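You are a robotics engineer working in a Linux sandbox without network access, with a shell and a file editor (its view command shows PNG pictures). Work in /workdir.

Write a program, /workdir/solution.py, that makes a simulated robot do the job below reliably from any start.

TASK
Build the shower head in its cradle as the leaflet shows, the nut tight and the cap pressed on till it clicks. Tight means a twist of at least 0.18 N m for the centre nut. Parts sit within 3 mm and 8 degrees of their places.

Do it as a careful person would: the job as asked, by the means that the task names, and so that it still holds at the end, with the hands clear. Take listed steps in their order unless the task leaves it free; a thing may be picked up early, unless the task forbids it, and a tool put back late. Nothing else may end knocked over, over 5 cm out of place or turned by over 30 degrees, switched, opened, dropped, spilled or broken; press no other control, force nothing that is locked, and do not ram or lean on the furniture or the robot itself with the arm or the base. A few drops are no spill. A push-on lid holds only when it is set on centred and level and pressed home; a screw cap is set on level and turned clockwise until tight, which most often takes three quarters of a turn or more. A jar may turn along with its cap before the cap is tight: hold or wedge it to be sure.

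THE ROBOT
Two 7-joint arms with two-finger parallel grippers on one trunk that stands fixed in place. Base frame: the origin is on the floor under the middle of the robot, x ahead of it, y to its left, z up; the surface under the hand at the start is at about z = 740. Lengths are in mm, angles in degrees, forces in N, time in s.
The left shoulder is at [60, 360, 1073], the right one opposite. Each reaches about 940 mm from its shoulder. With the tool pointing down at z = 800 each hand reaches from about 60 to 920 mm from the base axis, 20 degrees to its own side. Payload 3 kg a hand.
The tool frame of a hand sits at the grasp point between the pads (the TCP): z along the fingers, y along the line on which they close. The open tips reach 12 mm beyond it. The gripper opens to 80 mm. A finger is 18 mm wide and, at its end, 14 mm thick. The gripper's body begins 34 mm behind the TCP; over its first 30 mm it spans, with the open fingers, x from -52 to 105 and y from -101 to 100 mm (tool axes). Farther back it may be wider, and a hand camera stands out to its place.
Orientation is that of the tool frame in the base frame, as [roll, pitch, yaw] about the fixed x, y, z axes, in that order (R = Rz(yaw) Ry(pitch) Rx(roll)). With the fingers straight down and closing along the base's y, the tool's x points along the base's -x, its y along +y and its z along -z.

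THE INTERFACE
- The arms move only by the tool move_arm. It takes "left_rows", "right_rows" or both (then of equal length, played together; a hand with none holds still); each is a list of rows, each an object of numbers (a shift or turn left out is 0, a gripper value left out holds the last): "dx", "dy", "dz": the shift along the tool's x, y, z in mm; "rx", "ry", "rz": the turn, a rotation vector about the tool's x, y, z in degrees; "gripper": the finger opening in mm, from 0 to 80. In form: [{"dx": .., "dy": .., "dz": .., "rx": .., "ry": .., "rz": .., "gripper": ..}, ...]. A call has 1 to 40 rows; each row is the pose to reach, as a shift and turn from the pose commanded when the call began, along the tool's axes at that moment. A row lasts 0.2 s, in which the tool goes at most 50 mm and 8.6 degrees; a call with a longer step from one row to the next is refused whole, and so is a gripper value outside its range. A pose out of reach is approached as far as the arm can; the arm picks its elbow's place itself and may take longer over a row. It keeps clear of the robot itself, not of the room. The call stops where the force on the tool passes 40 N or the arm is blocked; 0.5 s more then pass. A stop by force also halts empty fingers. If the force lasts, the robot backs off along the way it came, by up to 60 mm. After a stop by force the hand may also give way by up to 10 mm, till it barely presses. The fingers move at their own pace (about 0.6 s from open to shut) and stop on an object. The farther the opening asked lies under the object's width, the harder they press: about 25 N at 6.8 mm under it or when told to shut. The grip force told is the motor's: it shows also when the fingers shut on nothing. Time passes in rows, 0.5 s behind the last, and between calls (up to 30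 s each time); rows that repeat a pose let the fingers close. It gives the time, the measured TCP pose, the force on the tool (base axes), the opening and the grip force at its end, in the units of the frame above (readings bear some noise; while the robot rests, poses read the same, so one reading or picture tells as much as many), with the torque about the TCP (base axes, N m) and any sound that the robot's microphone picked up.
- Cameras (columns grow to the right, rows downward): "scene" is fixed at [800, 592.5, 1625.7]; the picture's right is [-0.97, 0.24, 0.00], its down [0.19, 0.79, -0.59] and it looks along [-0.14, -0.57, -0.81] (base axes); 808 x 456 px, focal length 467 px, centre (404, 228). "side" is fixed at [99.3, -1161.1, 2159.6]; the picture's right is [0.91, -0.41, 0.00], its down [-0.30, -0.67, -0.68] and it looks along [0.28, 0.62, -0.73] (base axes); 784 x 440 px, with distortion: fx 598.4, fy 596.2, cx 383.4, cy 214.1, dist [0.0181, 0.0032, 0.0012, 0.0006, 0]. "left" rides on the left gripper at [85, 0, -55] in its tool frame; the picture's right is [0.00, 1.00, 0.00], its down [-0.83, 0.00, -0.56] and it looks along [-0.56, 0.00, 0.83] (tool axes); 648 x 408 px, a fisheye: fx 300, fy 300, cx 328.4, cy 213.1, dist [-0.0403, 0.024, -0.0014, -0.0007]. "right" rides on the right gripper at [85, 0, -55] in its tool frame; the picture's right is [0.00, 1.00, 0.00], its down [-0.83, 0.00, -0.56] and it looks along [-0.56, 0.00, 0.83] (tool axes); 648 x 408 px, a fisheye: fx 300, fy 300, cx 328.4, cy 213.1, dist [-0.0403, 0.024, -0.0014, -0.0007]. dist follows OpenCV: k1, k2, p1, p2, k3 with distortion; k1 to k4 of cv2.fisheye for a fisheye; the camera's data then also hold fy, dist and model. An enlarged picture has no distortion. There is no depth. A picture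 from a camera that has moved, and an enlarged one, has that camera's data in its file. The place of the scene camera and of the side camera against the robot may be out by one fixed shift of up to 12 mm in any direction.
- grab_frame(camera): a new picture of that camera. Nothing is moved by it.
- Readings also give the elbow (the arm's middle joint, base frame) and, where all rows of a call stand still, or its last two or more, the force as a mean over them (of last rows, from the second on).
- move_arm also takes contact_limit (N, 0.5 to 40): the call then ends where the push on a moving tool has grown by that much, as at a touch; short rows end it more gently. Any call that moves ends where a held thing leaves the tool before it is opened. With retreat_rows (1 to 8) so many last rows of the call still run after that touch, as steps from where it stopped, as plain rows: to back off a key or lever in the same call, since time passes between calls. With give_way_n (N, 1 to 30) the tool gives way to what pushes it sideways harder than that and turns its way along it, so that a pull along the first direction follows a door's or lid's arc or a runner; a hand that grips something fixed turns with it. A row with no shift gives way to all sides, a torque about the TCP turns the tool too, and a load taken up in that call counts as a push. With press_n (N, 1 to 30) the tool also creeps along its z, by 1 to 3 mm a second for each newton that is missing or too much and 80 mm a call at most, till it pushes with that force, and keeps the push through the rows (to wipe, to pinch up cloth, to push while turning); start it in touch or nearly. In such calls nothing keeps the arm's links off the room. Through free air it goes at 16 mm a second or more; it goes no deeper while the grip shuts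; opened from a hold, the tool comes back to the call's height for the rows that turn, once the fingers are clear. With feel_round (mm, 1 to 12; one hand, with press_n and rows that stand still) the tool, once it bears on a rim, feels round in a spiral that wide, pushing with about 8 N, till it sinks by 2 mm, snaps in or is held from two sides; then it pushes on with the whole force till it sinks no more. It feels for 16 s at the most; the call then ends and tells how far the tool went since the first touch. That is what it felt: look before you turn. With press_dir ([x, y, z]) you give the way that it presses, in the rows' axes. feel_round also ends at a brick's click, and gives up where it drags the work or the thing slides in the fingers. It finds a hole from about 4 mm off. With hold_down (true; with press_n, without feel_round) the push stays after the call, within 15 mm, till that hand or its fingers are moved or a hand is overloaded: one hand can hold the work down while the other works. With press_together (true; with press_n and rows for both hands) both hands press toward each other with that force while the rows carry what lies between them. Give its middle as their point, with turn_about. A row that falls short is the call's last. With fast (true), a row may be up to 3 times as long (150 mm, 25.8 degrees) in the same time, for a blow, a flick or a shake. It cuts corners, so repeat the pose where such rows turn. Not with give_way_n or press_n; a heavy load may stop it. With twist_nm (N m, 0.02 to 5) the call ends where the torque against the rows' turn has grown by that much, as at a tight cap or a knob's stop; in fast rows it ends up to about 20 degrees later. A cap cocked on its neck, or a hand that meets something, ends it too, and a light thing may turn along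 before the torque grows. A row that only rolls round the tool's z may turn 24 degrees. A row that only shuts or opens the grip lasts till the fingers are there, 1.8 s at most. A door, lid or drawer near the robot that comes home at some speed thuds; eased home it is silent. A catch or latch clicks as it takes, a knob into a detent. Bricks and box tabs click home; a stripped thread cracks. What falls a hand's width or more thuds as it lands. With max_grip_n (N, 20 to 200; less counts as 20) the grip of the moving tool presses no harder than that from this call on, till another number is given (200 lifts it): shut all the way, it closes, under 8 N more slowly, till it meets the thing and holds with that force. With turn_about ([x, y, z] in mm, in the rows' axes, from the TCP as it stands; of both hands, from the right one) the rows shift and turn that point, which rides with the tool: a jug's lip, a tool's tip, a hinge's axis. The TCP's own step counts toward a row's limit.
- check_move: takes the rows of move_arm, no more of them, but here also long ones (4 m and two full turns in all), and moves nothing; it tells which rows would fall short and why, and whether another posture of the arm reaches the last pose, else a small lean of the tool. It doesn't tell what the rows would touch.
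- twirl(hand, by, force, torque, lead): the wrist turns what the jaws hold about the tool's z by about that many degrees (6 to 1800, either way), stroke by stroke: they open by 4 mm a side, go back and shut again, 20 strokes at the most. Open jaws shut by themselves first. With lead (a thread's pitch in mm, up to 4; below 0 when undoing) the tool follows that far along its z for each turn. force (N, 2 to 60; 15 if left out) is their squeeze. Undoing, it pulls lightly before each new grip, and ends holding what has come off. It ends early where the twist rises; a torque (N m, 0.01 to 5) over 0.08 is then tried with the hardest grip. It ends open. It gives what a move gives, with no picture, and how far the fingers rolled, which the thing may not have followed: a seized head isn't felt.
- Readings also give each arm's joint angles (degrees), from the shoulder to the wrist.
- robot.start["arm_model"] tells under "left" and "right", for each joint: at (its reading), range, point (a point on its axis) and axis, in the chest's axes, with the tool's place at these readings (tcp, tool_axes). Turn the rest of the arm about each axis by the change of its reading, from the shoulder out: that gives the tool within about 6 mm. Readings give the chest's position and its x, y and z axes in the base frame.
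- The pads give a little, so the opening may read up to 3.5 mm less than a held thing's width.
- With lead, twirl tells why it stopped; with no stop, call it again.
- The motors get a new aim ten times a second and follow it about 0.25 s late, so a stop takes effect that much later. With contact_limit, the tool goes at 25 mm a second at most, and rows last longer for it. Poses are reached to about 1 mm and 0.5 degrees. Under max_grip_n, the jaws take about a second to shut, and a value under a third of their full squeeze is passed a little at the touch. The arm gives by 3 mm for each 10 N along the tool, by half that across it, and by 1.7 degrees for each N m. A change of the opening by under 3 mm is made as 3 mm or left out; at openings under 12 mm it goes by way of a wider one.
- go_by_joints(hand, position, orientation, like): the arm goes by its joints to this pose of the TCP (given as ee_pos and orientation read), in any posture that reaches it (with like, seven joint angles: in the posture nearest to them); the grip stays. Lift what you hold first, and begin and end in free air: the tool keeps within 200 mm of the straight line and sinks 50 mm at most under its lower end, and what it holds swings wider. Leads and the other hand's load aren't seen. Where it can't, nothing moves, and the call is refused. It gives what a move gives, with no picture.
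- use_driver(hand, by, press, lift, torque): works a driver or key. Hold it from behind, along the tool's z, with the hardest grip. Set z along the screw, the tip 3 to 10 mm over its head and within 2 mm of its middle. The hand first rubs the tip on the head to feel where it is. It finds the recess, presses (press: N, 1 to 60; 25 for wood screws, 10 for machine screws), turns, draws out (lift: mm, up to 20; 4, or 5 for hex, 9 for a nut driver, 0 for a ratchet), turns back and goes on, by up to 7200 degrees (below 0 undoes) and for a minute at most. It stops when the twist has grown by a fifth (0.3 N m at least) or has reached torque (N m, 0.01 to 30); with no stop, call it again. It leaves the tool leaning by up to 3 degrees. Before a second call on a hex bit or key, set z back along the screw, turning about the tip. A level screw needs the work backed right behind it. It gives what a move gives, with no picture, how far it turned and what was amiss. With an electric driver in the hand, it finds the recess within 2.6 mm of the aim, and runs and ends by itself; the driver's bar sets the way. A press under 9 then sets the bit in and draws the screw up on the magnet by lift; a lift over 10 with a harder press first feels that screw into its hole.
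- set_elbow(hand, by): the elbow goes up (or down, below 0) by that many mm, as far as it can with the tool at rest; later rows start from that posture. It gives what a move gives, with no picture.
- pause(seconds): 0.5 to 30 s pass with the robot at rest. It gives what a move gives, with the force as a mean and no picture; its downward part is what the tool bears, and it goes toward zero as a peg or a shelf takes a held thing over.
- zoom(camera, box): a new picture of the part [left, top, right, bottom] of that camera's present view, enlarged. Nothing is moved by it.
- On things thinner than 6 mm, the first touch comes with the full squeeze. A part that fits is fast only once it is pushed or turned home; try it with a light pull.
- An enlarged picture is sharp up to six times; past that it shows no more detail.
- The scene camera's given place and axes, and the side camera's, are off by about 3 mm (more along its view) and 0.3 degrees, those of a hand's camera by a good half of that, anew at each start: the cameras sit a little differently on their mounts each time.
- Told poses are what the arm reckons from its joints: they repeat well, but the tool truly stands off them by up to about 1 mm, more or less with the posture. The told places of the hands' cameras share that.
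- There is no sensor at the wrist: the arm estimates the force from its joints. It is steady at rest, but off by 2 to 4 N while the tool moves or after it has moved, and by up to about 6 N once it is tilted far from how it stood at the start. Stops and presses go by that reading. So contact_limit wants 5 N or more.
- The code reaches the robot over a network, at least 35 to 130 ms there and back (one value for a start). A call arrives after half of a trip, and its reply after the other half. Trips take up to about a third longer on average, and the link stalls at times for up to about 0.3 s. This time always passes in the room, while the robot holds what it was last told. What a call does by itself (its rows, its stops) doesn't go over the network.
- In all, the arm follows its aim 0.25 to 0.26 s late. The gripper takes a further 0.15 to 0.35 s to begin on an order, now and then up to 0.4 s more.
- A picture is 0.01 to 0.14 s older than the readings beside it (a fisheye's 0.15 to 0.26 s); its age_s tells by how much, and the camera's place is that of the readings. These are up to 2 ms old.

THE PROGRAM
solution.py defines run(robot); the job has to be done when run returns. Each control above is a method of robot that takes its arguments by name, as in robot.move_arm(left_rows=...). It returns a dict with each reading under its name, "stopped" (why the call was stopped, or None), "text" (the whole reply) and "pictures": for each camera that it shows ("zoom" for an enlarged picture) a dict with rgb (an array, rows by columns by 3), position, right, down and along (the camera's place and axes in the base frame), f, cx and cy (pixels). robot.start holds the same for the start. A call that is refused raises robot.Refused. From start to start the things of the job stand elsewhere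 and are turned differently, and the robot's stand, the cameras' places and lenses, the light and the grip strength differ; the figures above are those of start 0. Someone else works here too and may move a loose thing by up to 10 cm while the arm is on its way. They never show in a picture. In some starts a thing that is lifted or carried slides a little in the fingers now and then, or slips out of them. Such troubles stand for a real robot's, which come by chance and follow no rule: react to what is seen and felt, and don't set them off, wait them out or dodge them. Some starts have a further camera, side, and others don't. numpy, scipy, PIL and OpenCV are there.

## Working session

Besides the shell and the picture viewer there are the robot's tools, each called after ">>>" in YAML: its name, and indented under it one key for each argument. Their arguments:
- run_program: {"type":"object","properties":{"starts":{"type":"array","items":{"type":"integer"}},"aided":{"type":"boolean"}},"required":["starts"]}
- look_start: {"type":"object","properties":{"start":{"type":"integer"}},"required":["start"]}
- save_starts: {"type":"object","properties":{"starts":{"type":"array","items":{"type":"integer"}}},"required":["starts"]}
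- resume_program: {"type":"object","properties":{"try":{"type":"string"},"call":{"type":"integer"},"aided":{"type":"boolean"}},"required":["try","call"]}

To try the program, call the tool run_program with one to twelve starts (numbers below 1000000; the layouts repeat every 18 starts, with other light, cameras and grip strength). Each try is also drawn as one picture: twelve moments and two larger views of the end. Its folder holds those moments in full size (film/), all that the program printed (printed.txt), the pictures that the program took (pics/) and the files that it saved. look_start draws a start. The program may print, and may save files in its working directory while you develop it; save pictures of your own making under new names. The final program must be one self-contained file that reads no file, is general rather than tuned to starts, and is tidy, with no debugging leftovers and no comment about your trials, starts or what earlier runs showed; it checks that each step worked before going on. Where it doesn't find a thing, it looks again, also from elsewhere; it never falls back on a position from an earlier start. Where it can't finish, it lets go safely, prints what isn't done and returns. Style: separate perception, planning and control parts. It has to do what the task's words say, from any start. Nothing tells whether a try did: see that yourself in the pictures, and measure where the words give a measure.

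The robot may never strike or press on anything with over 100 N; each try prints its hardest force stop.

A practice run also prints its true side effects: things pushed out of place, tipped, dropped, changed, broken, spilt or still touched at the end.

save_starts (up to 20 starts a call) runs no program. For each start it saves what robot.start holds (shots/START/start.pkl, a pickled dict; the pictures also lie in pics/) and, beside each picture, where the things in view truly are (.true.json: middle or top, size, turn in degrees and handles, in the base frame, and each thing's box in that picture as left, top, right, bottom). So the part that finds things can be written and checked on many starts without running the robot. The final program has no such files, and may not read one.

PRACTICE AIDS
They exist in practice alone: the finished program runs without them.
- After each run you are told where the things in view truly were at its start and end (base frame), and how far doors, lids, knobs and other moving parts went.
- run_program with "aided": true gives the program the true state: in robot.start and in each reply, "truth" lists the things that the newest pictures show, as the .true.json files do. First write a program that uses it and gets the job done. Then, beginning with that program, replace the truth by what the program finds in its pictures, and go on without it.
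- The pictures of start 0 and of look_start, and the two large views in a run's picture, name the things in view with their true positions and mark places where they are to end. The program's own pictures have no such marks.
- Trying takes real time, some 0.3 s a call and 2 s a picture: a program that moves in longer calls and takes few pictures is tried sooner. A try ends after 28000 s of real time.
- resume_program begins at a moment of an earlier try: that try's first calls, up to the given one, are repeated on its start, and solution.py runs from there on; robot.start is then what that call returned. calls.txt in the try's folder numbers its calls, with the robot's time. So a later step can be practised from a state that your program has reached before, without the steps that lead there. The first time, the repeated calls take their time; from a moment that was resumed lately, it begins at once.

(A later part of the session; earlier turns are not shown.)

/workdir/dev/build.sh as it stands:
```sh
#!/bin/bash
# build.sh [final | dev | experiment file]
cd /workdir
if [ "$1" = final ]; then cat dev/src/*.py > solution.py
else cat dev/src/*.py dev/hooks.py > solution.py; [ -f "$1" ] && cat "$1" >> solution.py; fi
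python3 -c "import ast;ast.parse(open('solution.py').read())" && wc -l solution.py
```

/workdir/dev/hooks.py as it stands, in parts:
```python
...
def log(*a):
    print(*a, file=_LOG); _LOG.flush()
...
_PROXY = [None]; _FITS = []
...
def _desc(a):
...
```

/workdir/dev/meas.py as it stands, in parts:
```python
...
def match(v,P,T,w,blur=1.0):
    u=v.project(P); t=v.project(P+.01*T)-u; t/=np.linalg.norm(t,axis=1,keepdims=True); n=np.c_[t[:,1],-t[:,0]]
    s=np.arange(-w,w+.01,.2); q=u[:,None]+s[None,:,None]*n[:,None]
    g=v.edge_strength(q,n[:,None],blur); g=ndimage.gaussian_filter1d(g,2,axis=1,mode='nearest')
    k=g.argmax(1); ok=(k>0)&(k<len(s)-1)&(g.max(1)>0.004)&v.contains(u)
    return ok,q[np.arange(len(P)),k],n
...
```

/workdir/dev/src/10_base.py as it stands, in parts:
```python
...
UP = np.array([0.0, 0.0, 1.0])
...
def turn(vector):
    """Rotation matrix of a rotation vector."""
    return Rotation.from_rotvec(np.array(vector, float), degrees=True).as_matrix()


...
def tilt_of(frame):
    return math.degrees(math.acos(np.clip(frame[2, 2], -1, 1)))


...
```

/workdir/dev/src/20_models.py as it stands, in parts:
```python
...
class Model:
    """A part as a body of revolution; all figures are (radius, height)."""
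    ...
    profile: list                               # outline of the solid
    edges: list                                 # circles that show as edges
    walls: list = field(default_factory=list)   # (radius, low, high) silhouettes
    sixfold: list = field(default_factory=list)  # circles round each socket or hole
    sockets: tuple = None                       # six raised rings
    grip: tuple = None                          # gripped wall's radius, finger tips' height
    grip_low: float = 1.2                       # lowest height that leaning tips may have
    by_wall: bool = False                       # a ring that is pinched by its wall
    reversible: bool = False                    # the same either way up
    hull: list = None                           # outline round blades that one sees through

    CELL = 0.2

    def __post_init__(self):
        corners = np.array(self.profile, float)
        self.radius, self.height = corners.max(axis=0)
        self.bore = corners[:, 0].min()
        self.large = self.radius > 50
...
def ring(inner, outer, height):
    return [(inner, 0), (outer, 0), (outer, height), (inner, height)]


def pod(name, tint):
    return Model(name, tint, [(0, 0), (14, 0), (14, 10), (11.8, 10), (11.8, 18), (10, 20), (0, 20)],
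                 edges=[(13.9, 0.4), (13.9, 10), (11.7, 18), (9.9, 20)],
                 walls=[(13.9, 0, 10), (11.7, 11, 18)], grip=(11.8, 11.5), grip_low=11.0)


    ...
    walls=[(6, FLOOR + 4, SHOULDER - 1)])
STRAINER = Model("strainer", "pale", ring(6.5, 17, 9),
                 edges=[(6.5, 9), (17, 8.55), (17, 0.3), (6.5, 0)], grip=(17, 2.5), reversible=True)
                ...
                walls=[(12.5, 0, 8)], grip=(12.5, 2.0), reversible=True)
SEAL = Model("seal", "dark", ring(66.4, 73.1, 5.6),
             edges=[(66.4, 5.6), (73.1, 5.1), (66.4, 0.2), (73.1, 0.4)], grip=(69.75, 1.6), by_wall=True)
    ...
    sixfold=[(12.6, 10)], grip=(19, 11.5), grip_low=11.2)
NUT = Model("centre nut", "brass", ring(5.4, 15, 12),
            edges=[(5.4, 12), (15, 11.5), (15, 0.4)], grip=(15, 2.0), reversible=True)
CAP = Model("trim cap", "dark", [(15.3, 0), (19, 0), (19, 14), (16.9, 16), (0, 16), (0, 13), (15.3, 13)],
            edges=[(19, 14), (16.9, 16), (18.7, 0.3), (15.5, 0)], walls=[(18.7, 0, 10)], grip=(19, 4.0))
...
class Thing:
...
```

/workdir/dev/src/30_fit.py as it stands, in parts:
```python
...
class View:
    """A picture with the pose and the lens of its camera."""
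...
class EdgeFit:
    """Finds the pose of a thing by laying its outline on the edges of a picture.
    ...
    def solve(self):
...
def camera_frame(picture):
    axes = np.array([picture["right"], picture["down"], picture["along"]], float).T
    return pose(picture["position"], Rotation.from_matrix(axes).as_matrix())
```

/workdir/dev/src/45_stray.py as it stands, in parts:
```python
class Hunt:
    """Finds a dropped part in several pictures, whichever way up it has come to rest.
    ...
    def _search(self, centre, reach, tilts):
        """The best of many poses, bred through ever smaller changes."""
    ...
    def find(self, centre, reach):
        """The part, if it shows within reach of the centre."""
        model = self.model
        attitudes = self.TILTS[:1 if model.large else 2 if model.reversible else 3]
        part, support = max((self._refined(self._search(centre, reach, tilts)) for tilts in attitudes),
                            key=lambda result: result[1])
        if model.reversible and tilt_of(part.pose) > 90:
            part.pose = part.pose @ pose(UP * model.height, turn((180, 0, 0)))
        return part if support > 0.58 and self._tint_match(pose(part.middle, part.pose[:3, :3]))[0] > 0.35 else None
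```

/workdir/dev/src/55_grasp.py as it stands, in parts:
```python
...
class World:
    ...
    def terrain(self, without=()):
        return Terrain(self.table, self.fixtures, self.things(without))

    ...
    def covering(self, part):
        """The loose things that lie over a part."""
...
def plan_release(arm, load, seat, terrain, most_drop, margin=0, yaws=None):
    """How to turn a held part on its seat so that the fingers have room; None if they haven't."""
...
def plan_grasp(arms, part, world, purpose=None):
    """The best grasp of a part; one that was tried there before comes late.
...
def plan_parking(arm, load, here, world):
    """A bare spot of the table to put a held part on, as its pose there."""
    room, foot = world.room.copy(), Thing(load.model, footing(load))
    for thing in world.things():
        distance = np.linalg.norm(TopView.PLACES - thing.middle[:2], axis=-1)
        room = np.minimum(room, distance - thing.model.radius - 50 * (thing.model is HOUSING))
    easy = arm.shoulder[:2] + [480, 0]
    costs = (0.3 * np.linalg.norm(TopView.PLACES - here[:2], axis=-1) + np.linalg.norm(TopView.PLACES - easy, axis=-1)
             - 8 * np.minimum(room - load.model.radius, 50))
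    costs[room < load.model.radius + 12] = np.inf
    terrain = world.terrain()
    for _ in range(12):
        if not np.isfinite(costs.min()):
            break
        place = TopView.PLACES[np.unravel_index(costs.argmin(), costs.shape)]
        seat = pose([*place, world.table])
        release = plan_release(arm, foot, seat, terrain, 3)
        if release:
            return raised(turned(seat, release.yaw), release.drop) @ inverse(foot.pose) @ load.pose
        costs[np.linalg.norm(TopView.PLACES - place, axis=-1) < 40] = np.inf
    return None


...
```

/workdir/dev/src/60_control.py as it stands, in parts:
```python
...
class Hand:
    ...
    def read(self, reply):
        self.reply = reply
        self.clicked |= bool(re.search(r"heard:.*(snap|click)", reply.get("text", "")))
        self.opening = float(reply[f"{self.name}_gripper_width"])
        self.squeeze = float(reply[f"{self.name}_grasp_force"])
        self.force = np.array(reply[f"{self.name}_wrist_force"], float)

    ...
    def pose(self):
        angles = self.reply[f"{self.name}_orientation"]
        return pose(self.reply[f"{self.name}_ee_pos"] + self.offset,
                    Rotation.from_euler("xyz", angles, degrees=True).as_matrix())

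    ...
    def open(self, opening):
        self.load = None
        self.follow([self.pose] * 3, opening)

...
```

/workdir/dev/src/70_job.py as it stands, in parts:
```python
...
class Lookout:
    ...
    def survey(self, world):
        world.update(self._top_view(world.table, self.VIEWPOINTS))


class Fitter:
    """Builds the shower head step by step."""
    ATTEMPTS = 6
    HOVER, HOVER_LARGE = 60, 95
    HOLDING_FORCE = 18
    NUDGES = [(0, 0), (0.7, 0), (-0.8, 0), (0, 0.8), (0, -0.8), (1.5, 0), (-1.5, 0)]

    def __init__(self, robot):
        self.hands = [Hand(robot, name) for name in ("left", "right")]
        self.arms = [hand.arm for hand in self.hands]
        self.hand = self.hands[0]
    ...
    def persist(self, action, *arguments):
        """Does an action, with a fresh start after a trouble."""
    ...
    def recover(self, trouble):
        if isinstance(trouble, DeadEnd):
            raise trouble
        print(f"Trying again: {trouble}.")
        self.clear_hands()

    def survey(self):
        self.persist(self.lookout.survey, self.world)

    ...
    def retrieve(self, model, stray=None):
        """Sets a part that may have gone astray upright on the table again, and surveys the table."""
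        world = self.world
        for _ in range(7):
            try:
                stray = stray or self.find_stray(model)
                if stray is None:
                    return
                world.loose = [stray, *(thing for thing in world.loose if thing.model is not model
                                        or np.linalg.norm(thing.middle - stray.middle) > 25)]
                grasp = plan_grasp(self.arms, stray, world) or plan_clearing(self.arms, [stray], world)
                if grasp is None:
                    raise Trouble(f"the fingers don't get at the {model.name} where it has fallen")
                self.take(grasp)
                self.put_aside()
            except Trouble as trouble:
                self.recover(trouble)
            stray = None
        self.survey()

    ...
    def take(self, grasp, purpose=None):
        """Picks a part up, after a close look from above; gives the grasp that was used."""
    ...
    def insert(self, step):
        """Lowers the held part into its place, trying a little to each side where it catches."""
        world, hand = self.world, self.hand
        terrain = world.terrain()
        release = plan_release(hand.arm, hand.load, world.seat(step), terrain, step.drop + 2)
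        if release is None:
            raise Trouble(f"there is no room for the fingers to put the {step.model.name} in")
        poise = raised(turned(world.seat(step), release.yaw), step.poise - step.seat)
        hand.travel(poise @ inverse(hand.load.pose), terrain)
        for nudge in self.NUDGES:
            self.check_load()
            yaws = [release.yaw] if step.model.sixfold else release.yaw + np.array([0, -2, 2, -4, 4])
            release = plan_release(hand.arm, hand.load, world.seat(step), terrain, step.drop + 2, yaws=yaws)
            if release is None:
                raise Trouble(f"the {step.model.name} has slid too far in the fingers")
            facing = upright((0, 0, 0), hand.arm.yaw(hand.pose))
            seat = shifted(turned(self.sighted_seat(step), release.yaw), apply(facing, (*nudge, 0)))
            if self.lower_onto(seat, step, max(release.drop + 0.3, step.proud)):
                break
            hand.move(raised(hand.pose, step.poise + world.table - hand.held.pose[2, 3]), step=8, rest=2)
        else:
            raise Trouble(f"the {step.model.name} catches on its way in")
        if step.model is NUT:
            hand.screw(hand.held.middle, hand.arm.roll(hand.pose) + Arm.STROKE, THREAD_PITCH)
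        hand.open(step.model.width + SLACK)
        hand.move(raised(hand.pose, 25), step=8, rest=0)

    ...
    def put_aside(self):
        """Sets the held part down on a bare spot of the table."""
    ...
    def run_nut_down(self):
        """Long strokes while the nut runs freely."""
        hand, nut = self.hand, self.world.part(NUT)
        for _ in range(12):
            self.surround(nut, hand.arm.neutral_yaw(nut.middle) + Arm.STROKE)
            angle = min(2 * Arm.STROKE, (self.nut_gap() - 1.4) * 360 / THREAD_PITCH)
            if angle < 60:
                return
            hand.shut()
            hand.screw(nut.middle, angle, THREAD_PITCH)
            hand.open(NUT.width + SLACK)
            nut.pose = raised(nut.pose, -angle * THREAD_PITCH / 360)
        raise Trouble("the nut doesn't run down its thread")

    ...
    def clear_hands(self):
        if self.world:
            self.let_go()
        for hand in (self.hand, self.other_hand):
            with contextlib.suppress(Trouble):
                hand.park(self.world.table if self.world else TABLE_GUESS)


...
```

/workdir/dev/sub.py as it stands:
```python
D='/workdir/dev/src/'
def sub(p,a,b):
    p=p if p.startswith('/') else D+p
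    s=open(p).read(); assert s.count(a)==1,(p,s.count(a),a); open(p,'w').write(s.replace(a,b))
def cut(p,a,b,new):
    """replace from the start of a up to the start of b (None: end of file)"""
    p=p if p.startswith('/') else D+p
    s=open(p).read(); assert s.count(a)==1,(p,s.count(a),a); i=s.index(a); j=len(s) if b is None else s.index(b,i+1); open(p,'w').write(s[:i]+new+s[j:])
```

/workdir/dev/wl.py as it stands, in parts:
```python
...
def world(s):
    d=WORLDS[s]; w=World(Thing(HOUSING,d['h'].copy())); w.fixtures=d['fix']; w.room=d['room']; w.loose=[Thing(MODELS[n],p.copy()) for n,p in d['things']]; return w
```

View /workdir/view/m.png

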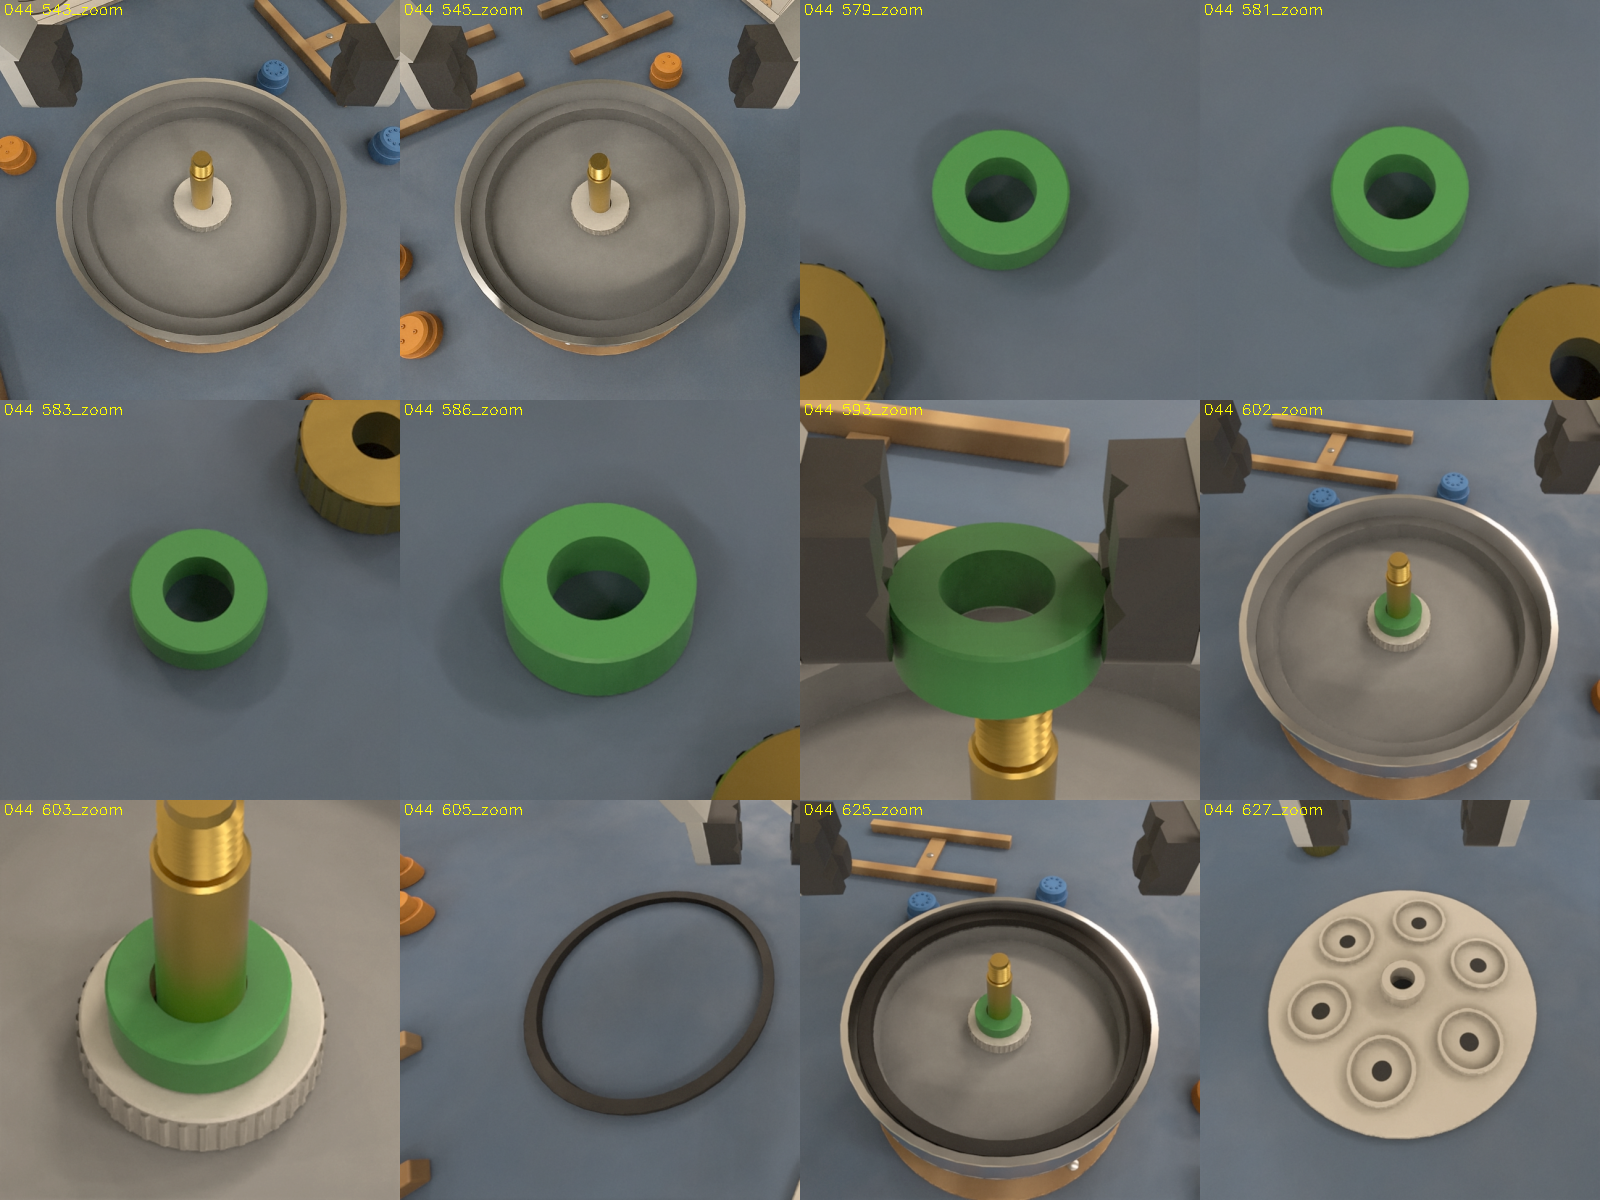

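```bash
cd /workdir; ls runs/*/log.txt | wc -l; cat runs/057_start627064/pics/686_zoom.json; grep -n "centre nut" runs/057_start627064/log.txt | head -60; du -sh runs; df -h /workdir | tail -1; nproc
```

```text
98
{"position": [501.6, 311.9, 926.6], "right": [-0.8393, 0.5435, 0.0043], "down": [0.4962, 0.7631, 0.4141], "along": [0.2218, 0.3497, -0.9103], "f": 1626.0, "cx": 337.6, "cy": 335.9, "age_s": 0.18}2:>> take grasp(centre nut@[530.   298.   752.18] tilt 180.0 yaw 0.0 L yaw -54 lean -20 open 40 cost 83.2)  [call 0]
15:   TRUE #1 centre nut [530.0, 298.0, 746.0] yaw 19.0 tilt 0
20:   fit0 #3 centre nut [530.05 298.99 752.6 ] tilt 180.0 yaw -0.0 sup 0.95 n 91 (moved [0.05 0.99 0.43])
25:   TRUE #8 centre nut [530.0, 298.0, 761.0] yaw 19.0 tilt 0
27:<< take grasp(centre nut@[530.05 298.99 752.6 ] tilt 180.0 yaw -0.0 L yaw -54 lean -20 open 40 cost 83.2)
29:   TRUE #9 centre nut [547.0, 378.0, 786.0] yaw 169.0 tilt 72
32:   fit1 #10 centre nut [548.62 384.26 790.23] tilt 108.8 yaw 161.6 sup 0.95 n 42 (moved [-0.03  0.06  1.64])
35:   TRUE #11 centre nut [547.0, 377.0, 773.0] yaw 170.0 tilt 72
37:   TRUE #12 centre nut [548.0, 377.0, 755.0] yaw 170.0 tilt 73
39:   TRUE #13 centre nut [548.0, 382.0, 755.0] yaw 174.0 tilt 89
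43:>> take grasp(centre nut@[548.72 383.72 759.86] tilt 107.9 yaw 162.1 L yaw 84 lean -80 open 40 cost 40.9)  [call 14]
45:   fit2 #16 centre nut [547.89 383.26 759.64] tilt 107.8 yaw 162.1 sup 0.34 n 130 (moved [-0.83 -0.45 -0.22])
46:   fit3 #16 centre nut [547.89 383.33 759.59] tilt 107.8 yaw 162.1 sup 0.33 n 130 (moved [-0.83 -0.39 -0.27])
49:   TRUE #19 centre nut [549.0, 381.0, 755.0] yaw 172.0 tilt 88
52:   TRUE #21 centre nut [549.0, 381.0, 769.0] yaw 172.0 tilt 88
54:<< take grasp(centre nut@[548.72 383.72 759.86] tilt 107.9 yaw 162.1 L yaw 84 lean -80 open 40 cost 40.9)
56:   TRUE #22 centre nut [547.0, 375.0, 779.0] yaw -172.0 tilt 168
59:   TRUE #23 centre nut [547.0, 375.0, 779.0] yaw -173.0 tilt 168
60:   fit4 #23 centre nut [548.31 379.59 777.76] tilt 27.1 yaw -157.6 sup 0.40 n 101 (moved [ 0.06 -0.99  0.08])
61:   fit5 #23 centre nut [547.93 375.84 771.7 ] tilt 7.8 yaw -155.2 sup 0.98 n 93 (moved [-0.31 -4.74 -5.99])
64:   TRUE #24 centre nut [548.0, 378.0, 774.0] yaw -174.0 tilt 147
66:   TRUE #25 centre nut [547.0, 377.0, 755.0] yaw -174.0 tilt 147
68:   TRUE #26 centre nut [547.0, 379.0, 746.0] yaw -172.0 tilt 180
72:>> retrieve centre nut  [call 27]
73:>> find_stray centre nut  [call 27]
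74:>> hunt centre nut [700.63 -50.05 801.18] 82.0  [call 27]
81:   fit6 #35 centre nut [678.7   25.4  823.98] tilt 42.6 yaw 169.9 sup 0.06 n 131 (moved [ 0.34  0.3  -0.28])
82:   fit7 #35 centre nut [678.39  24.05 823.9 ] tilt 54.1 yaw 175.2 sup 0.56 n 64 (moved [-0.31 -1.36 -0.07])
83:   fit8 #35 centre nut [679.94  24.44 824.52] tilt 53.4 yaw 174.3 sup 0.61 n 64 (moved [1.55 0.39 0.62])
84:   fit9 #35 centre nut [679.89  24.5  824.54] tilt 53.6 yaw 174.4 sup 0.02 n 131 (moved [-0.05  0.07  0.02])
85:   fit10 #35 centre nut [679.65  24.51 824.48] tilt 52.8 yaw 174.3 sup 0.44 n 62 (moved [-0.3   0.07 -0.04])
86:   fit11 #35 centre nut [680.07  24.45 824.53] tilt 53.4 yaw 174.3 sup 0.58 n 64 (moved [0.12 0.02 0.01])
87:   fit12 #35 centre nut [682.    31.6  837.14] tilt 130.7 yaw 70.0 sup 0.12 n 65 (moved [ 0.75 -0.02  0.49])
88:   fit13 #35 centre nut [681.99  31.04 834.94] tilt 126.1 yaw 69.0 sup 0.47 n 62 (moved [-0.01 -0.56 -2.2 ])
89:   fit14 #35 centre nut [682.08  31.51 836.18] tilt 128.2 yaw 63.4 sup 0.50 n 62 (moved [0.09 0.48 1.24])
90:   fit15 #35 centre nut [682.08  31.54 836.18] tilt 128.1 yaw 63.3 sup 0.12 n 65 (moved [-0.    0.03 -0.  ])
91:   fit16 #35 centre nut [681.84  32.06 836.36] tilt 129.5 yaw 63.9 sup 0.41 n 104 (moved [-0.24  0.54  0.18])
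92:   fit17 #35 centre nut [681.82  32.23 836.48] tilt 130.6 yaw 64.3 sup 0.46 n 104 (moved [-0.26  0.71  0.3 ])
112:>> hunt centre nut [546.   378.   746.18] 14  [call 63]
116:   fit18 #69 centre nut [546.79 378.95 740.27] tilt 1.5 yaw -90.9 sup 0.65 n 130 (moved [-0.13 -0.14 -0.01])
117:   fit19 #69 centre nut [546.89 379.17 740.45] tilt 1.0 yaw -90.9 sup 0.69 n 130 (moved [0.1  0.22 0.18])
118:   fit20 #69 centre nut [546.99 379.08 739.87] tilt 0.1 yaw -90.9 sup 0.69 n 130 (moved [ 0.11 -0.09 -0.58])
119:   fit21 #69 centre nut [547.02 379.18 739.89] tilt 0.7 yaw -90.9 sup 0.70 n 130 (moved [0.02 0.1  0.03])
120:   fit22 #69 centre nut [547.16 379.   739.92] tilt 0.4 yaw -90.9 sup 0.72 n 130 (moved [ 0.16 -0.08  0.06])
121:   fit23 #69 centre nut [546.99 379.09 739.86] tilt 0.1 yaw -90.9 sup 0.70 n 130 (moved [-0.01  0.01 -0.01])
122:   fit24 #69 centre nut [546.73 378.68 739.91] tilt 2.8 yaw 172.0 sup 0.79 n 130 (moved [-0.37  0.58 -1.85])
123:   fit25 #69 centre nut [546.78 379.29 739.98] tilt 2.1 yaw 172.1 sup 0.64 n 129 (moved [0.05 0.61 0.07])
124:   fit26 #69 centre nut [546.92 379.02 739.76] tilt 0.2 yaw 172.1 sup 0.68 n 129 (moved [ 0.14 -0.27 -0.22])
125:   fit27 #69 centre nut [546.84 378.87 739.74] tilt 2.0 yaw 172.1 sup 0.78 n 130 (moved [-0.08 -0.16 -0.02])
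126:   fit28 #69 centre nut [546.96 379.17 739.78] tilt 1.4 yaw 172.1 sup 0.65 n 129 (moved [0.04 0.15 0.02])
127:   fit29 #69 centre nut [546.93 379.02 739.76] tilt 0.2 yaw 172.1 sup 0.68 n 130 (moved [ 0.01 -0.   -0.  ])
128:>> bring_in centre nut  [call 69]
130:>> choose centre nut  [call 69]
131:<< choose grasp(centre nut@[546.   378.   740.18] tilt 0.0 yaw 0.0 L yaw -42 lean -0 open 40 cost -0.9)
132:>> take grasp(centre nut@[546.   378.   740.18] tilt 0.0 yaw 0.0 L yaw -42 lean -0 open 40 cost -0.9)   [call 69]
134:   fit30 #71 centre nut [546.97 379.28 740.44] tilt 0.0 yaw -0.0 sup 0.68 n 130 (moved [0.97 1.28 0.26])
135:   fit31 #71 centre nut [546.96 379.29 740.44] tilt 0.0 yaw -0.0 sup 0.68 n 130 (moved [0.96 1.29 0.26])
140:   TRUE #76 centre nut [546.0, 379.0, 761.0] yaw -172.0 tilt 180
142:<< take grasp(centre nut@[546.97 379.28 740.44] tilt 0.0 yaw -0.0 L yaw -42 lean -0 open 40 cost -0.9)
143:>> insert centre nut  [call 76]
12G	runs
/dev/vda        252G   14G   68G  17% /
2
```

```bash
cd /workdir; cat > /tmp/ed1.py <<'E'
from sub import *
sub('20_models.py','''    reversible: bool = False                    # the same either way up
''','''    countersunk: bool = False                   # a ring whose underside differs only by that
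''')
sub('20_models.py','''def pod(name, tint):''','''def plain_ring(name, tint, inner, outer, height, tips, **more):
    """A ring whose bore is countersunk from below."""
    return Model(name, tint, [(inner + 1, 0), *ring(inner, outer, height)[1:], (inner, 1)],
                 edges=[(inner, height), (outer, height - 0.45), (outer, 0.35), (inner, 1), (inner + 1, 0)],
                 grip=(outer, tips), countersunk=True, **more)


def pod(name, tint):''')
cut('20_models.py','STRAINER = Model(','SEAL = Model(','''STRAINER = plain_ring("strainer", "pale", 6.5, 17, 9, tips=2.5)
LIMITER = plain_ring("flow limiter", "green", 6.5, 12.5, 8.5, tips=2.0, walls=[(12.5, 0, 8)])
''')
cut('20_models.py','NUT = Model(','CAP = Model(','''NUT = plain_ring("centre nut", "brass", 5.4, 15, 12, tips=2.0)
''')
E
PYTHONPATH=dev python3 /tmp/ed1.py
cat > dev/tflip.py <<'E'
import sys,time,glob,pickle,json,re,os
for f in sorted(glob.glob('dev/src/[1-5]*.py')): exec(open(f).read())
np.set_printoptions(precision=1,suppress=True,linewidth=170)
MODELS={m.name:m for m in (STRAINER,LIMITER,NUT)}
def load(p):
    j=json.load(open(p[:-4]+'.json')); j['rgb']=cv2.imread(p)[...,::-1]
    return View(j,camera_frame(j))
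def both(view,m,P):
    out=[]
    for flip in (0,1):
        g=P@pose(UP*m.height,turn((180,0,0))) if flip else P
        t=Thing(m,g)
        t.pose=EdgeFit(view,t,(2,2,2,.5,.5,0)).solve().pose
        f=EdgeFit(view,t,(.4,.4,.3,.5,.5,0)).solve()
        out.append(f)
    return out
if __name__=='__main__':
  cases=[]
  for L in sorted(glob.glob('runs/0[0-4]*/log.txt')):
    txt=open(L).read().split('\n'); d=os.path.dirname(L)
    if not os.path.exists(d+'/pics/005_left.png') and not glob.glob(d+'/pics/00[1-9]_left.png'): continue
    for i,l in enumerate(txt):
        m=re.match(r'>> take grasp\((strainer|flow limiter|centre nut)@.*tilt 0.0',l)
        if m:
            for l2 in txt[i+1:i+25]:
                k=re.match(r'\s+fit\d+ #(\d+) %s \[(.*?)\] tilt (\S+) .*sup (\S+)'%m.group(1),l2)
                if k:
                    p='%s/pics/%03d_zoom.png'%(d,int(k.group(1)))
                    if os.path.exists(p) and float(k.group(4))>.55: cases.append((p,m.group(1),np.array(k.group(2).split(),float),float(k.group(4))))
                    break
  for n in (686,688,690,692): cases.append(('runs/057_start627064/pics/%d_zoom.png'%n,'centre nut',np.array([546.9,379.1,740]),-1))
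  print(len(cases))
  for p,n,x,s in sorted(cases,key=lambda c:c[1]):
    a,b=both(load(p),MODELS[n],pose(x))
    print(p[5:],n,'old %.2f up %.2f/%d flip %.2f/%d  d %.2f'%(s,a.support,a.count,b.support,b.count,a.support-b.support),flush=True)
E
time python3 dev/tflip.py > /tmp/tflip.txt; head -1 /tmp/tflip.txt; for n in strainer limiter nut; do echo $n; grep $n /tmp/tflip.txt | awk '{print $NF}' | sort -n | tr '\n' ' '; echo; done; tail -n +2 /tmp/tflip.txt | awk '{print $NF, $0}' | sort -n | head -14;  tail -n +2 /tmp/tflip.txt | shuf -n 12
```

```text
29
strainer
0.00 
limiter
0.00 0.00 0.00 0.00 0.28 
nut
-0.24 -0.14 -0.13 -0.09 0.00 0.00 0.00 0.00 0.00 0.00 0.00 0.00 0.00 0.00 0.00 0.00 0.00 0.00 0.00 0.00 0.00 0.00 0.00 
-0.24 057_start627064/pics/692_zoom.png centre nut old -1.00 up 0.66/152 flip 0.90/182  d -0.24
-0.14 057_start627064/pics/688_zoom.png centre nut old -1.00 up 0.74/152 flip 0.88/186  d -0.14
-0.13 057_start627064/pics/686_zoom.png centre nut old -1.00 up 0.76/153 flip 0.89/186  d -0.13
-0.09 057_start627064/pics/690_zoom.png centre nut old -1.00 up 0.78/152 flip 0.87/186  d -0.09
0.00 017_start0/pics/450_zoom.png centre nut old 0.91 up 0.00/0 flip 0.00/0  d 0.00
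0.00 019_start10/pics/236_zoom.png flow limiter old 0.97 up 0.00/0 flip 0.00/0  d 0.00
0.00 019_start15/pics/120_zoom.png flow limiter old 0.88 up 0.00/0 flip 0.00/0  d 0.00
0.00 019_start3/pics/388_zoom.png centre nut old 0.93 up 0.00/0 flip 0.00/0  d 0.00
0.00 021_start14/pics/348_zoom.png centre nut old 0.91 up 0.00/0 flip 0.00/0  d 0.00
0.00 021_start16/pics/134_zoom.png flow limiter old 0.92 up 0.00/0 flip 0.00/0  d 0.00
0.00 021_start6/pics/352_zoom.png centre nut old 0.92 up 0.00/0 flip 0.00/0  d 0.00
0.00 023_start15/pics/566_zoom.png centre nut old 0.92 up 0.00/0 flip 0.00/0  d 0.00
0.00 027_start108/pics/300_zoom.png centre nut old 0.93 up 0.00/0 flip 0.00/0  d 0.00
0.00 027_start109/pics/545_zoom.png centre nut old 0.88 up 0.96/51 flip 0.96/51  d 0.00
048_start627064/pics/241_zoom.png strainer old 0.85 up 0.00/0 flip 0.00/0  d 0.00
021_start6/pics/352_zoom.png centre nut old 0.92 up 0.00/0 flip 0.00/0  d 0.00
027_start116/pics/337_zoom.png centre nut old 0.92 up 0.00/0 flip 0.00/0  d 0.00
027_start113/pics/303_zoom.png centre nut old 0.95 up 0.00/0 flip 0.00/0  d 0.00
027_start110/pics/356_zoom.png centre nut old 0.94 up 0.00/0 flip 0.00/0  d 0.00
029_start215/pics/322_zoom.png flow limiter old 0.89 up 0.00/0 flip 0.00/0  d 0.00
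021_start16/pics/134_zoom.png flow limiter old 0.92 up 0.00/0 flip 0.00/0  d 0.00
021_start14/pics/348_zoom.png centre nut old 0.91 up 0.00/0 flip 0.00/0  d 0.00
034_start308/pics/353_zoom.png centre nut old 0.95 up 0.00/0 flip 0.00/0  d 0.00
019_start15/pics/120_zoom.png flow limiter old 0.88 up 0.00/0 flip 0.00/0  d 0.00
027_start110/pics/312_zoom.png centre nut old 0.88 up 0.00/0 flip 0.00/0  d 0.00
027_start115/pics/315_zoom.png centre nut old 0.91 up 0.00/0 flip 0.00/0  d 0.00
real	0m2.424s
user	0m2.263s
sys	0m0.151s
```

```bash
cd /workdir; python3 - <<'E'
s=open('dev/tflip.py').read()
a=s.index("                    p='%s/pics/%03d_zoom.png'"); b=s.index("                    break\n")
s=s[:a]+'''                    x=np.array(k.group(2).split(),float); n=int(k.group(1))
                    for q in (n,n+1,n-1,n+2,n-2,n+3,n-3):
                        p='%s/pics/%03d_zoom.png'%(d,q)
                        if os.path.exists(p) and float(k.group(4))>.55:
                            j=json.load(open(p[:-4]+'.json')); r=x+5*UP-j['position']
                            if np.linalg.norm(np.cross(r,j['along']))<10:
                                cases.append((p,m.group(1),x,float(k.group(4)))); break
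'''+s[b:]
open('dev/tflip.py','w').write(s)
E
time python3 dev/tflip.py > /tmp/tflip.txt; head -1 /tmp/tflip.txt; for n in strainer limiter nut; do echo $n; grep $n /tmp/tflip.txt | awk '{print $NF}' | sort -n | tr '\n' ' '; echo; done; tail -n +2 /tmp/tflip.txt | awk '{print $NF, $0}' | sort -n | head -14;  tail -n +2 /tmp/tflip.txt | shuf -n 12
```

```text
5
strainer

limiter
0.30 
nut
-0.24 -0.14 -0.13 -0.09 
-0.24 057_start627064/pics/692_zoom.png centre nut old -1.00 up 0.66/152 flip 0.90/182  d -0.24
-0.14 057_start627064/pics/688_zoom.png centre nut old -1.00 up 0.74/152 flip 0.88/186  d -0.14
-0.13 057_start627064/pics/686_zoom.png centre nut old -1.00 up 0.76/153 flip 0.89/186  d -0.13
-0.09 057_start627064/pics/690_zoom.png centre nut old -1.00 up 0.78/152 flip 0.87/186  d -0.09
0.30 029_start215/pics/259_zoom.png flow limiter old 0.93 up 0.95/154 flip 0.65/194  d 0.30
029_start215/pics/259_zoom.png flow limiter old 0.93 up 0.95/154 flip 0.65/194  d 0.30
057_start627064/pics/692_zoom.png centre nut old -1.00 up 0.66/152 flip 0.90/182  d -0.24
057_start627064/pics/690_zoom.png centre nut old -1.00 up 0.78/152 flip 0.87/186  d -0.09
057_start627064/pics/688_zoom.png centre nut old -1.00 up 0.74/152 flip 0.88/186  d -0.14
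057_start627064/pics/686_zoom.png centre nut old -1.00 up 0.76/153 flip 0.89/186  d -0.13
real	0m1.657s
user	0m1.734s
sys	0m0.094s
```

```bash
cd /workdir; python3 - <<'E'
s=open('dev/tflip.py').read()
s=s.replace('''                    for q in (n,n+1,n-1,n+2,n-2,n+3,n-3):
                        p='%s/pics/%03d_zoom.png'%(d,q)
''','''                    for p in sorted(glob.glob(d+'/pics/*_zoom.png'),key=lambda p:abs(int(p.split('/')[-1].split('_')[0])-n)):
''').replace("<10:","<7 and np.linalg.norm(r)<220 and j['f']>1000:")
open('dev/tflip.py','w').write(s)
E
time python3 dev/tflip.py > /tmp/tflip.txt; head -1 /tmp/tflip.txt; for n in strainer limiter nut; do echo $n; grep $n /tmp/tflip.txt | awk '{print $NF}' | sort -n | tr '\n' ' '; echo; done; tail -n +2 /tmp/tflip.txt | awk '{print $NF, $0}' | sort -n | head -14;  tail -n +2 /tmp/tflip.txt | shuf -n 12
```

```text
173
strainer
0.00 0.29 0.30 0.31 0.31 0.32 0.33 0.34 0.34 0.34 0.35 0.35 0.35 0.35 0.35 0.35 0.35 0.35 0.35 0.35 0.35 0.36 0.36 0.36 0.36 0.36 0.36 0.36 0.36 0.36 0.36 0.36 0.36 0.36 0.36 0.36 0.36 0.36 0.37 0.37 0.37 0.37 0.37 0.37 0.37 0.37 0.37 0.37 0.37 0.38 0.38 0.38 0.38 0.38 0.38 0.38 0.38 0.38 0.40 
limiter
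0.00 0.00 0.30 0.32 0.33 0.33 0.33 0.34 0.34 0.34 0.35 0.35 0.35 0.36 0.36 0.36 0.36 0.36 0.36 0.36 0.36 0.37 0.37 0.37 0.37 0.37 0.37 0.37 0.37 0.37 0.37 0.38 0.38 0.38 0.38 0.38 0.38 0.39 0.39 0.39 0.39 0.39 0.39 0.39 0.39 0.39 0.39 0.39 0.39 0.39 0.39 0.39 0.39 0.40 0.40 0.40 0.41 0.41 
nut
-0.24 -0.14 -0.13 -0.09 0.00 0.25 0.30 0.32 0.32 0.32 0.32 0.33 0.33 0.33 0.33 0.34 0.34 0.34 0.35 0.35 0.36 0.36 0.36 0.36 0.36 0.37 0.37 0.37 0.37 0.37 0.37 0.38 0.38 0.38 0.38 0.38 0.39 0.39 0.40 0.40 0.40 0.40 0.40 0.41 0.41 0.41 0.41 0.42 0.42 0.42 0.42 0.42 0.43 0.43 0.44 0.44 
-0.24 057_start627064/pics/692_zoom.png centre nut old -1.00 up 0.66/152 flip 0.90/182  d -0.24
-0.14 057_start627064/pics/688_zoom.png centre nut old -1.00 up 0.74/152 flip 0.88/186  d -0.14
-0.13 057_start627064/pics/686_zoom.png centre nut old -1.00 up 0.76/153 flip 0.89/186  d -0.13
-0.09 057_start627064/pics/690_zoom.png centre nut old -1.00 up 0.78/152 flip 0.87/186  d -0.09
0.00 021_start16/pics/213_zoom.png flow limiter old 0.90 up 0.00/0 flip 0.00/0  d 0.00
0.00 021_start16/pics/213_zoom.png flow limiter old 0.92 up 0.00/0 flip 0.00/0  d 0.00
0.00 030_start213/pics/316_zoom.png strainer old 0.85 up 0.06/110 flip 0.06/142  d 0.00
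0.00 034_start308/pics/364_zoom.png centre nut old 0.95 up 0.12/100 flip 0.12/68  d 0.00
0.25 034_start300/pics/438_zoom.png centre nut old 0.88 up 0.83/154 flip 0.58/183  d 0.25
0.29 019_start1/pics/082_zoom.png strainer old 0.85 up 0.89/171 flip 0.61/198  d 0.29
0.30 029_start213/pics/229_zoom.png strainer old 0.85 up 0.90/170 flip 0.60/198  d 0.30
0.30 029_start215/pics/259_zoom.png flow limiter old 0.93 up 0.95/154 flip 0.65/194  d 0.30
0.30 037_start311/pics/526_zoom.png centre nut old 0.94 up 0.90/154 flip 0.59/182  d 0.30
0.31 020_start1/pics/138_zoom.png strainer old 0.85 up 0.91/171 flip 0.60/198  d 0.31
020_start10/pics/157_zoom.png flow limiter old 0.89 up 0.93/165 flip 0.54/191  d 0.39
021_start6/pics/158_zoom.png flow limiter old 0.86 up 0.87/165 flip 0.51/193  d 0.36
029_start215/pics/180_zoom.png strainer old 0.86 up 0.90/171 flip 0.58/198  d 0.32
017_start5/pics/145_zoom.png flow limiter old 0.89 up 0.91/164 flip 0.53/191  d 0.38
034_start306/pics/157_zoom.png flow limiter old 0.87 up 0.91/164 flip 0.51/191  d 0.40
021_start16/pics/213_zoom.png flow limiter old 0.90 up 0.00/0 flip 0.00/0  d 0.00
017_start5/pics/125_zoom.png strainer old 0.85 up 0.88/171 flip 0.51/198  d 0.37
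021_start15/pics/285_zoom.png flow limiter old 0.88 up 0.90/164 flip 0.53/191  d 0.37
034_start307/pics/214_zoom.png flow limiter old 0.86 up 0.91/164 flip 0.58/192  d 0.33
027_start111/pics/153_zoom.png flow limiter old 0.89 up 0.94/164 flip 0.53/192  d 0.41
021_start16/pics/422_zoom.png flow limiter old 0.87 up 0.90/165 flip 0.54/192  d 0.36
019_start4/pics/105_zoom.png flow limiter old 0.89 up 0.91/164 flip 0.53/191  d 0.39
real	0m48.877s
user	0m47.201s
sys	0m0.572s
```

```bash
cd /workdir; cat > /tmp/ed2.py <<'E'
from sub import *
cut('45_stray.py','        attitudes = self.TILTS','        return part if support','''        attitudes = self.TILTS[:1 if model.large else 2 if model.countersunk else 3]
        guesses = [self._search(centre, reach, tilts) for tilts in attitudes]
        if model.countersunk:
            guesses += [guess @ pose(UP * model.height, turn((180, 0, 0))) for guess in guesses]
        part, support = max(map(self._refined, guesses), key=lambda result: result[1])
''')
sub('55_grasp.py','''    terrain = world.terrain()
    for _ in range(12):''','''    terrain, most_drop = world.terrain(), 3 if tilt_of(load.pose) > 140 else 8
    for _ in range(12):''')
sub('55_grasp.py','plan_release(arm, foot, seat, terrain, 3)','plan_release(arm, foot, seat, terrain, most_drop)')
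sub('70_job.py','ATTEMPTS = 6','ATTEMPTS = 8')
sub('70_job.py','for _ in range(7):','for _ in range(12):')
E
PYTHONPATH=dev python3 /tmp/ed2.py
cat > dev/e14.py <<'E'
_find = Hunt.find; _ref = Hunt._refined; _NH = [0]
def _ref_logged(self, guess):
    p, s = _ref(self, guess); log('   HYP %s axis %s support %.2f' % (_desc(p), p.pose[:3, 2], s)); return p, s
Hunt._refined = _ref_logged
def _find_dump(self, centre, reach):
    r = _find(self, centre, reach)
    if reach < 30:
        _pk.dump(dict(model=self.model.name, centre=centre, reach=reach, n=_PROXY[0].n, known=[(t.model.name, t.pose) for t in self.known],
                      table=self.known[0].pose[2, 3], result=None if r is None else r.pose,
                      views=[dict(rgb=v.rgb, f=v.focal[0], fy=v.focal[1], cx=v.centre[0], cy=v.centre[1], model=v.model, dist=v.distortion, frame=v.frame) for v in self.views]),
                 open('hunt%02d.pkl' % _NH[0], 'wb')); _NH[0] += 1
    return r
Hunt.find = _find_dump
def experiment(robot):
    f = Fitter(robot)
    f.world = w = f.persist(f.lookout.find_world); f.survey()
    for model in (STRAINER, LIMITER, NUT):
        ring = next((t for t in w.loose if t.model is model), None)
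        if ring is None or w.covering(ring): continue
        ring.pose = ring.pose @ pose(UP * model.height, turn((180, 0, 0)))
        try:
            for _ in range(3):
                ring = next(t for t in w.loose if t.model is model)
                log('BELIEVED tilt', tilt_of(ring.pose))
                if not ring.tipped: break
                g = plan_grasp(f.arms, ring, w)
                if g is None: log('NO GRASP'); break
                f.take(g); f.put_aside()
        except Trouble as t:
            f.recover(t)
        log('=== FLIPPED', model.name)
        f.retrieve(model)
        log('=== RETRIEVED', model.name)
    f.clear_hands()
E
dev/build.sh dev/e14.py
```

```text
2361 solution.py
```

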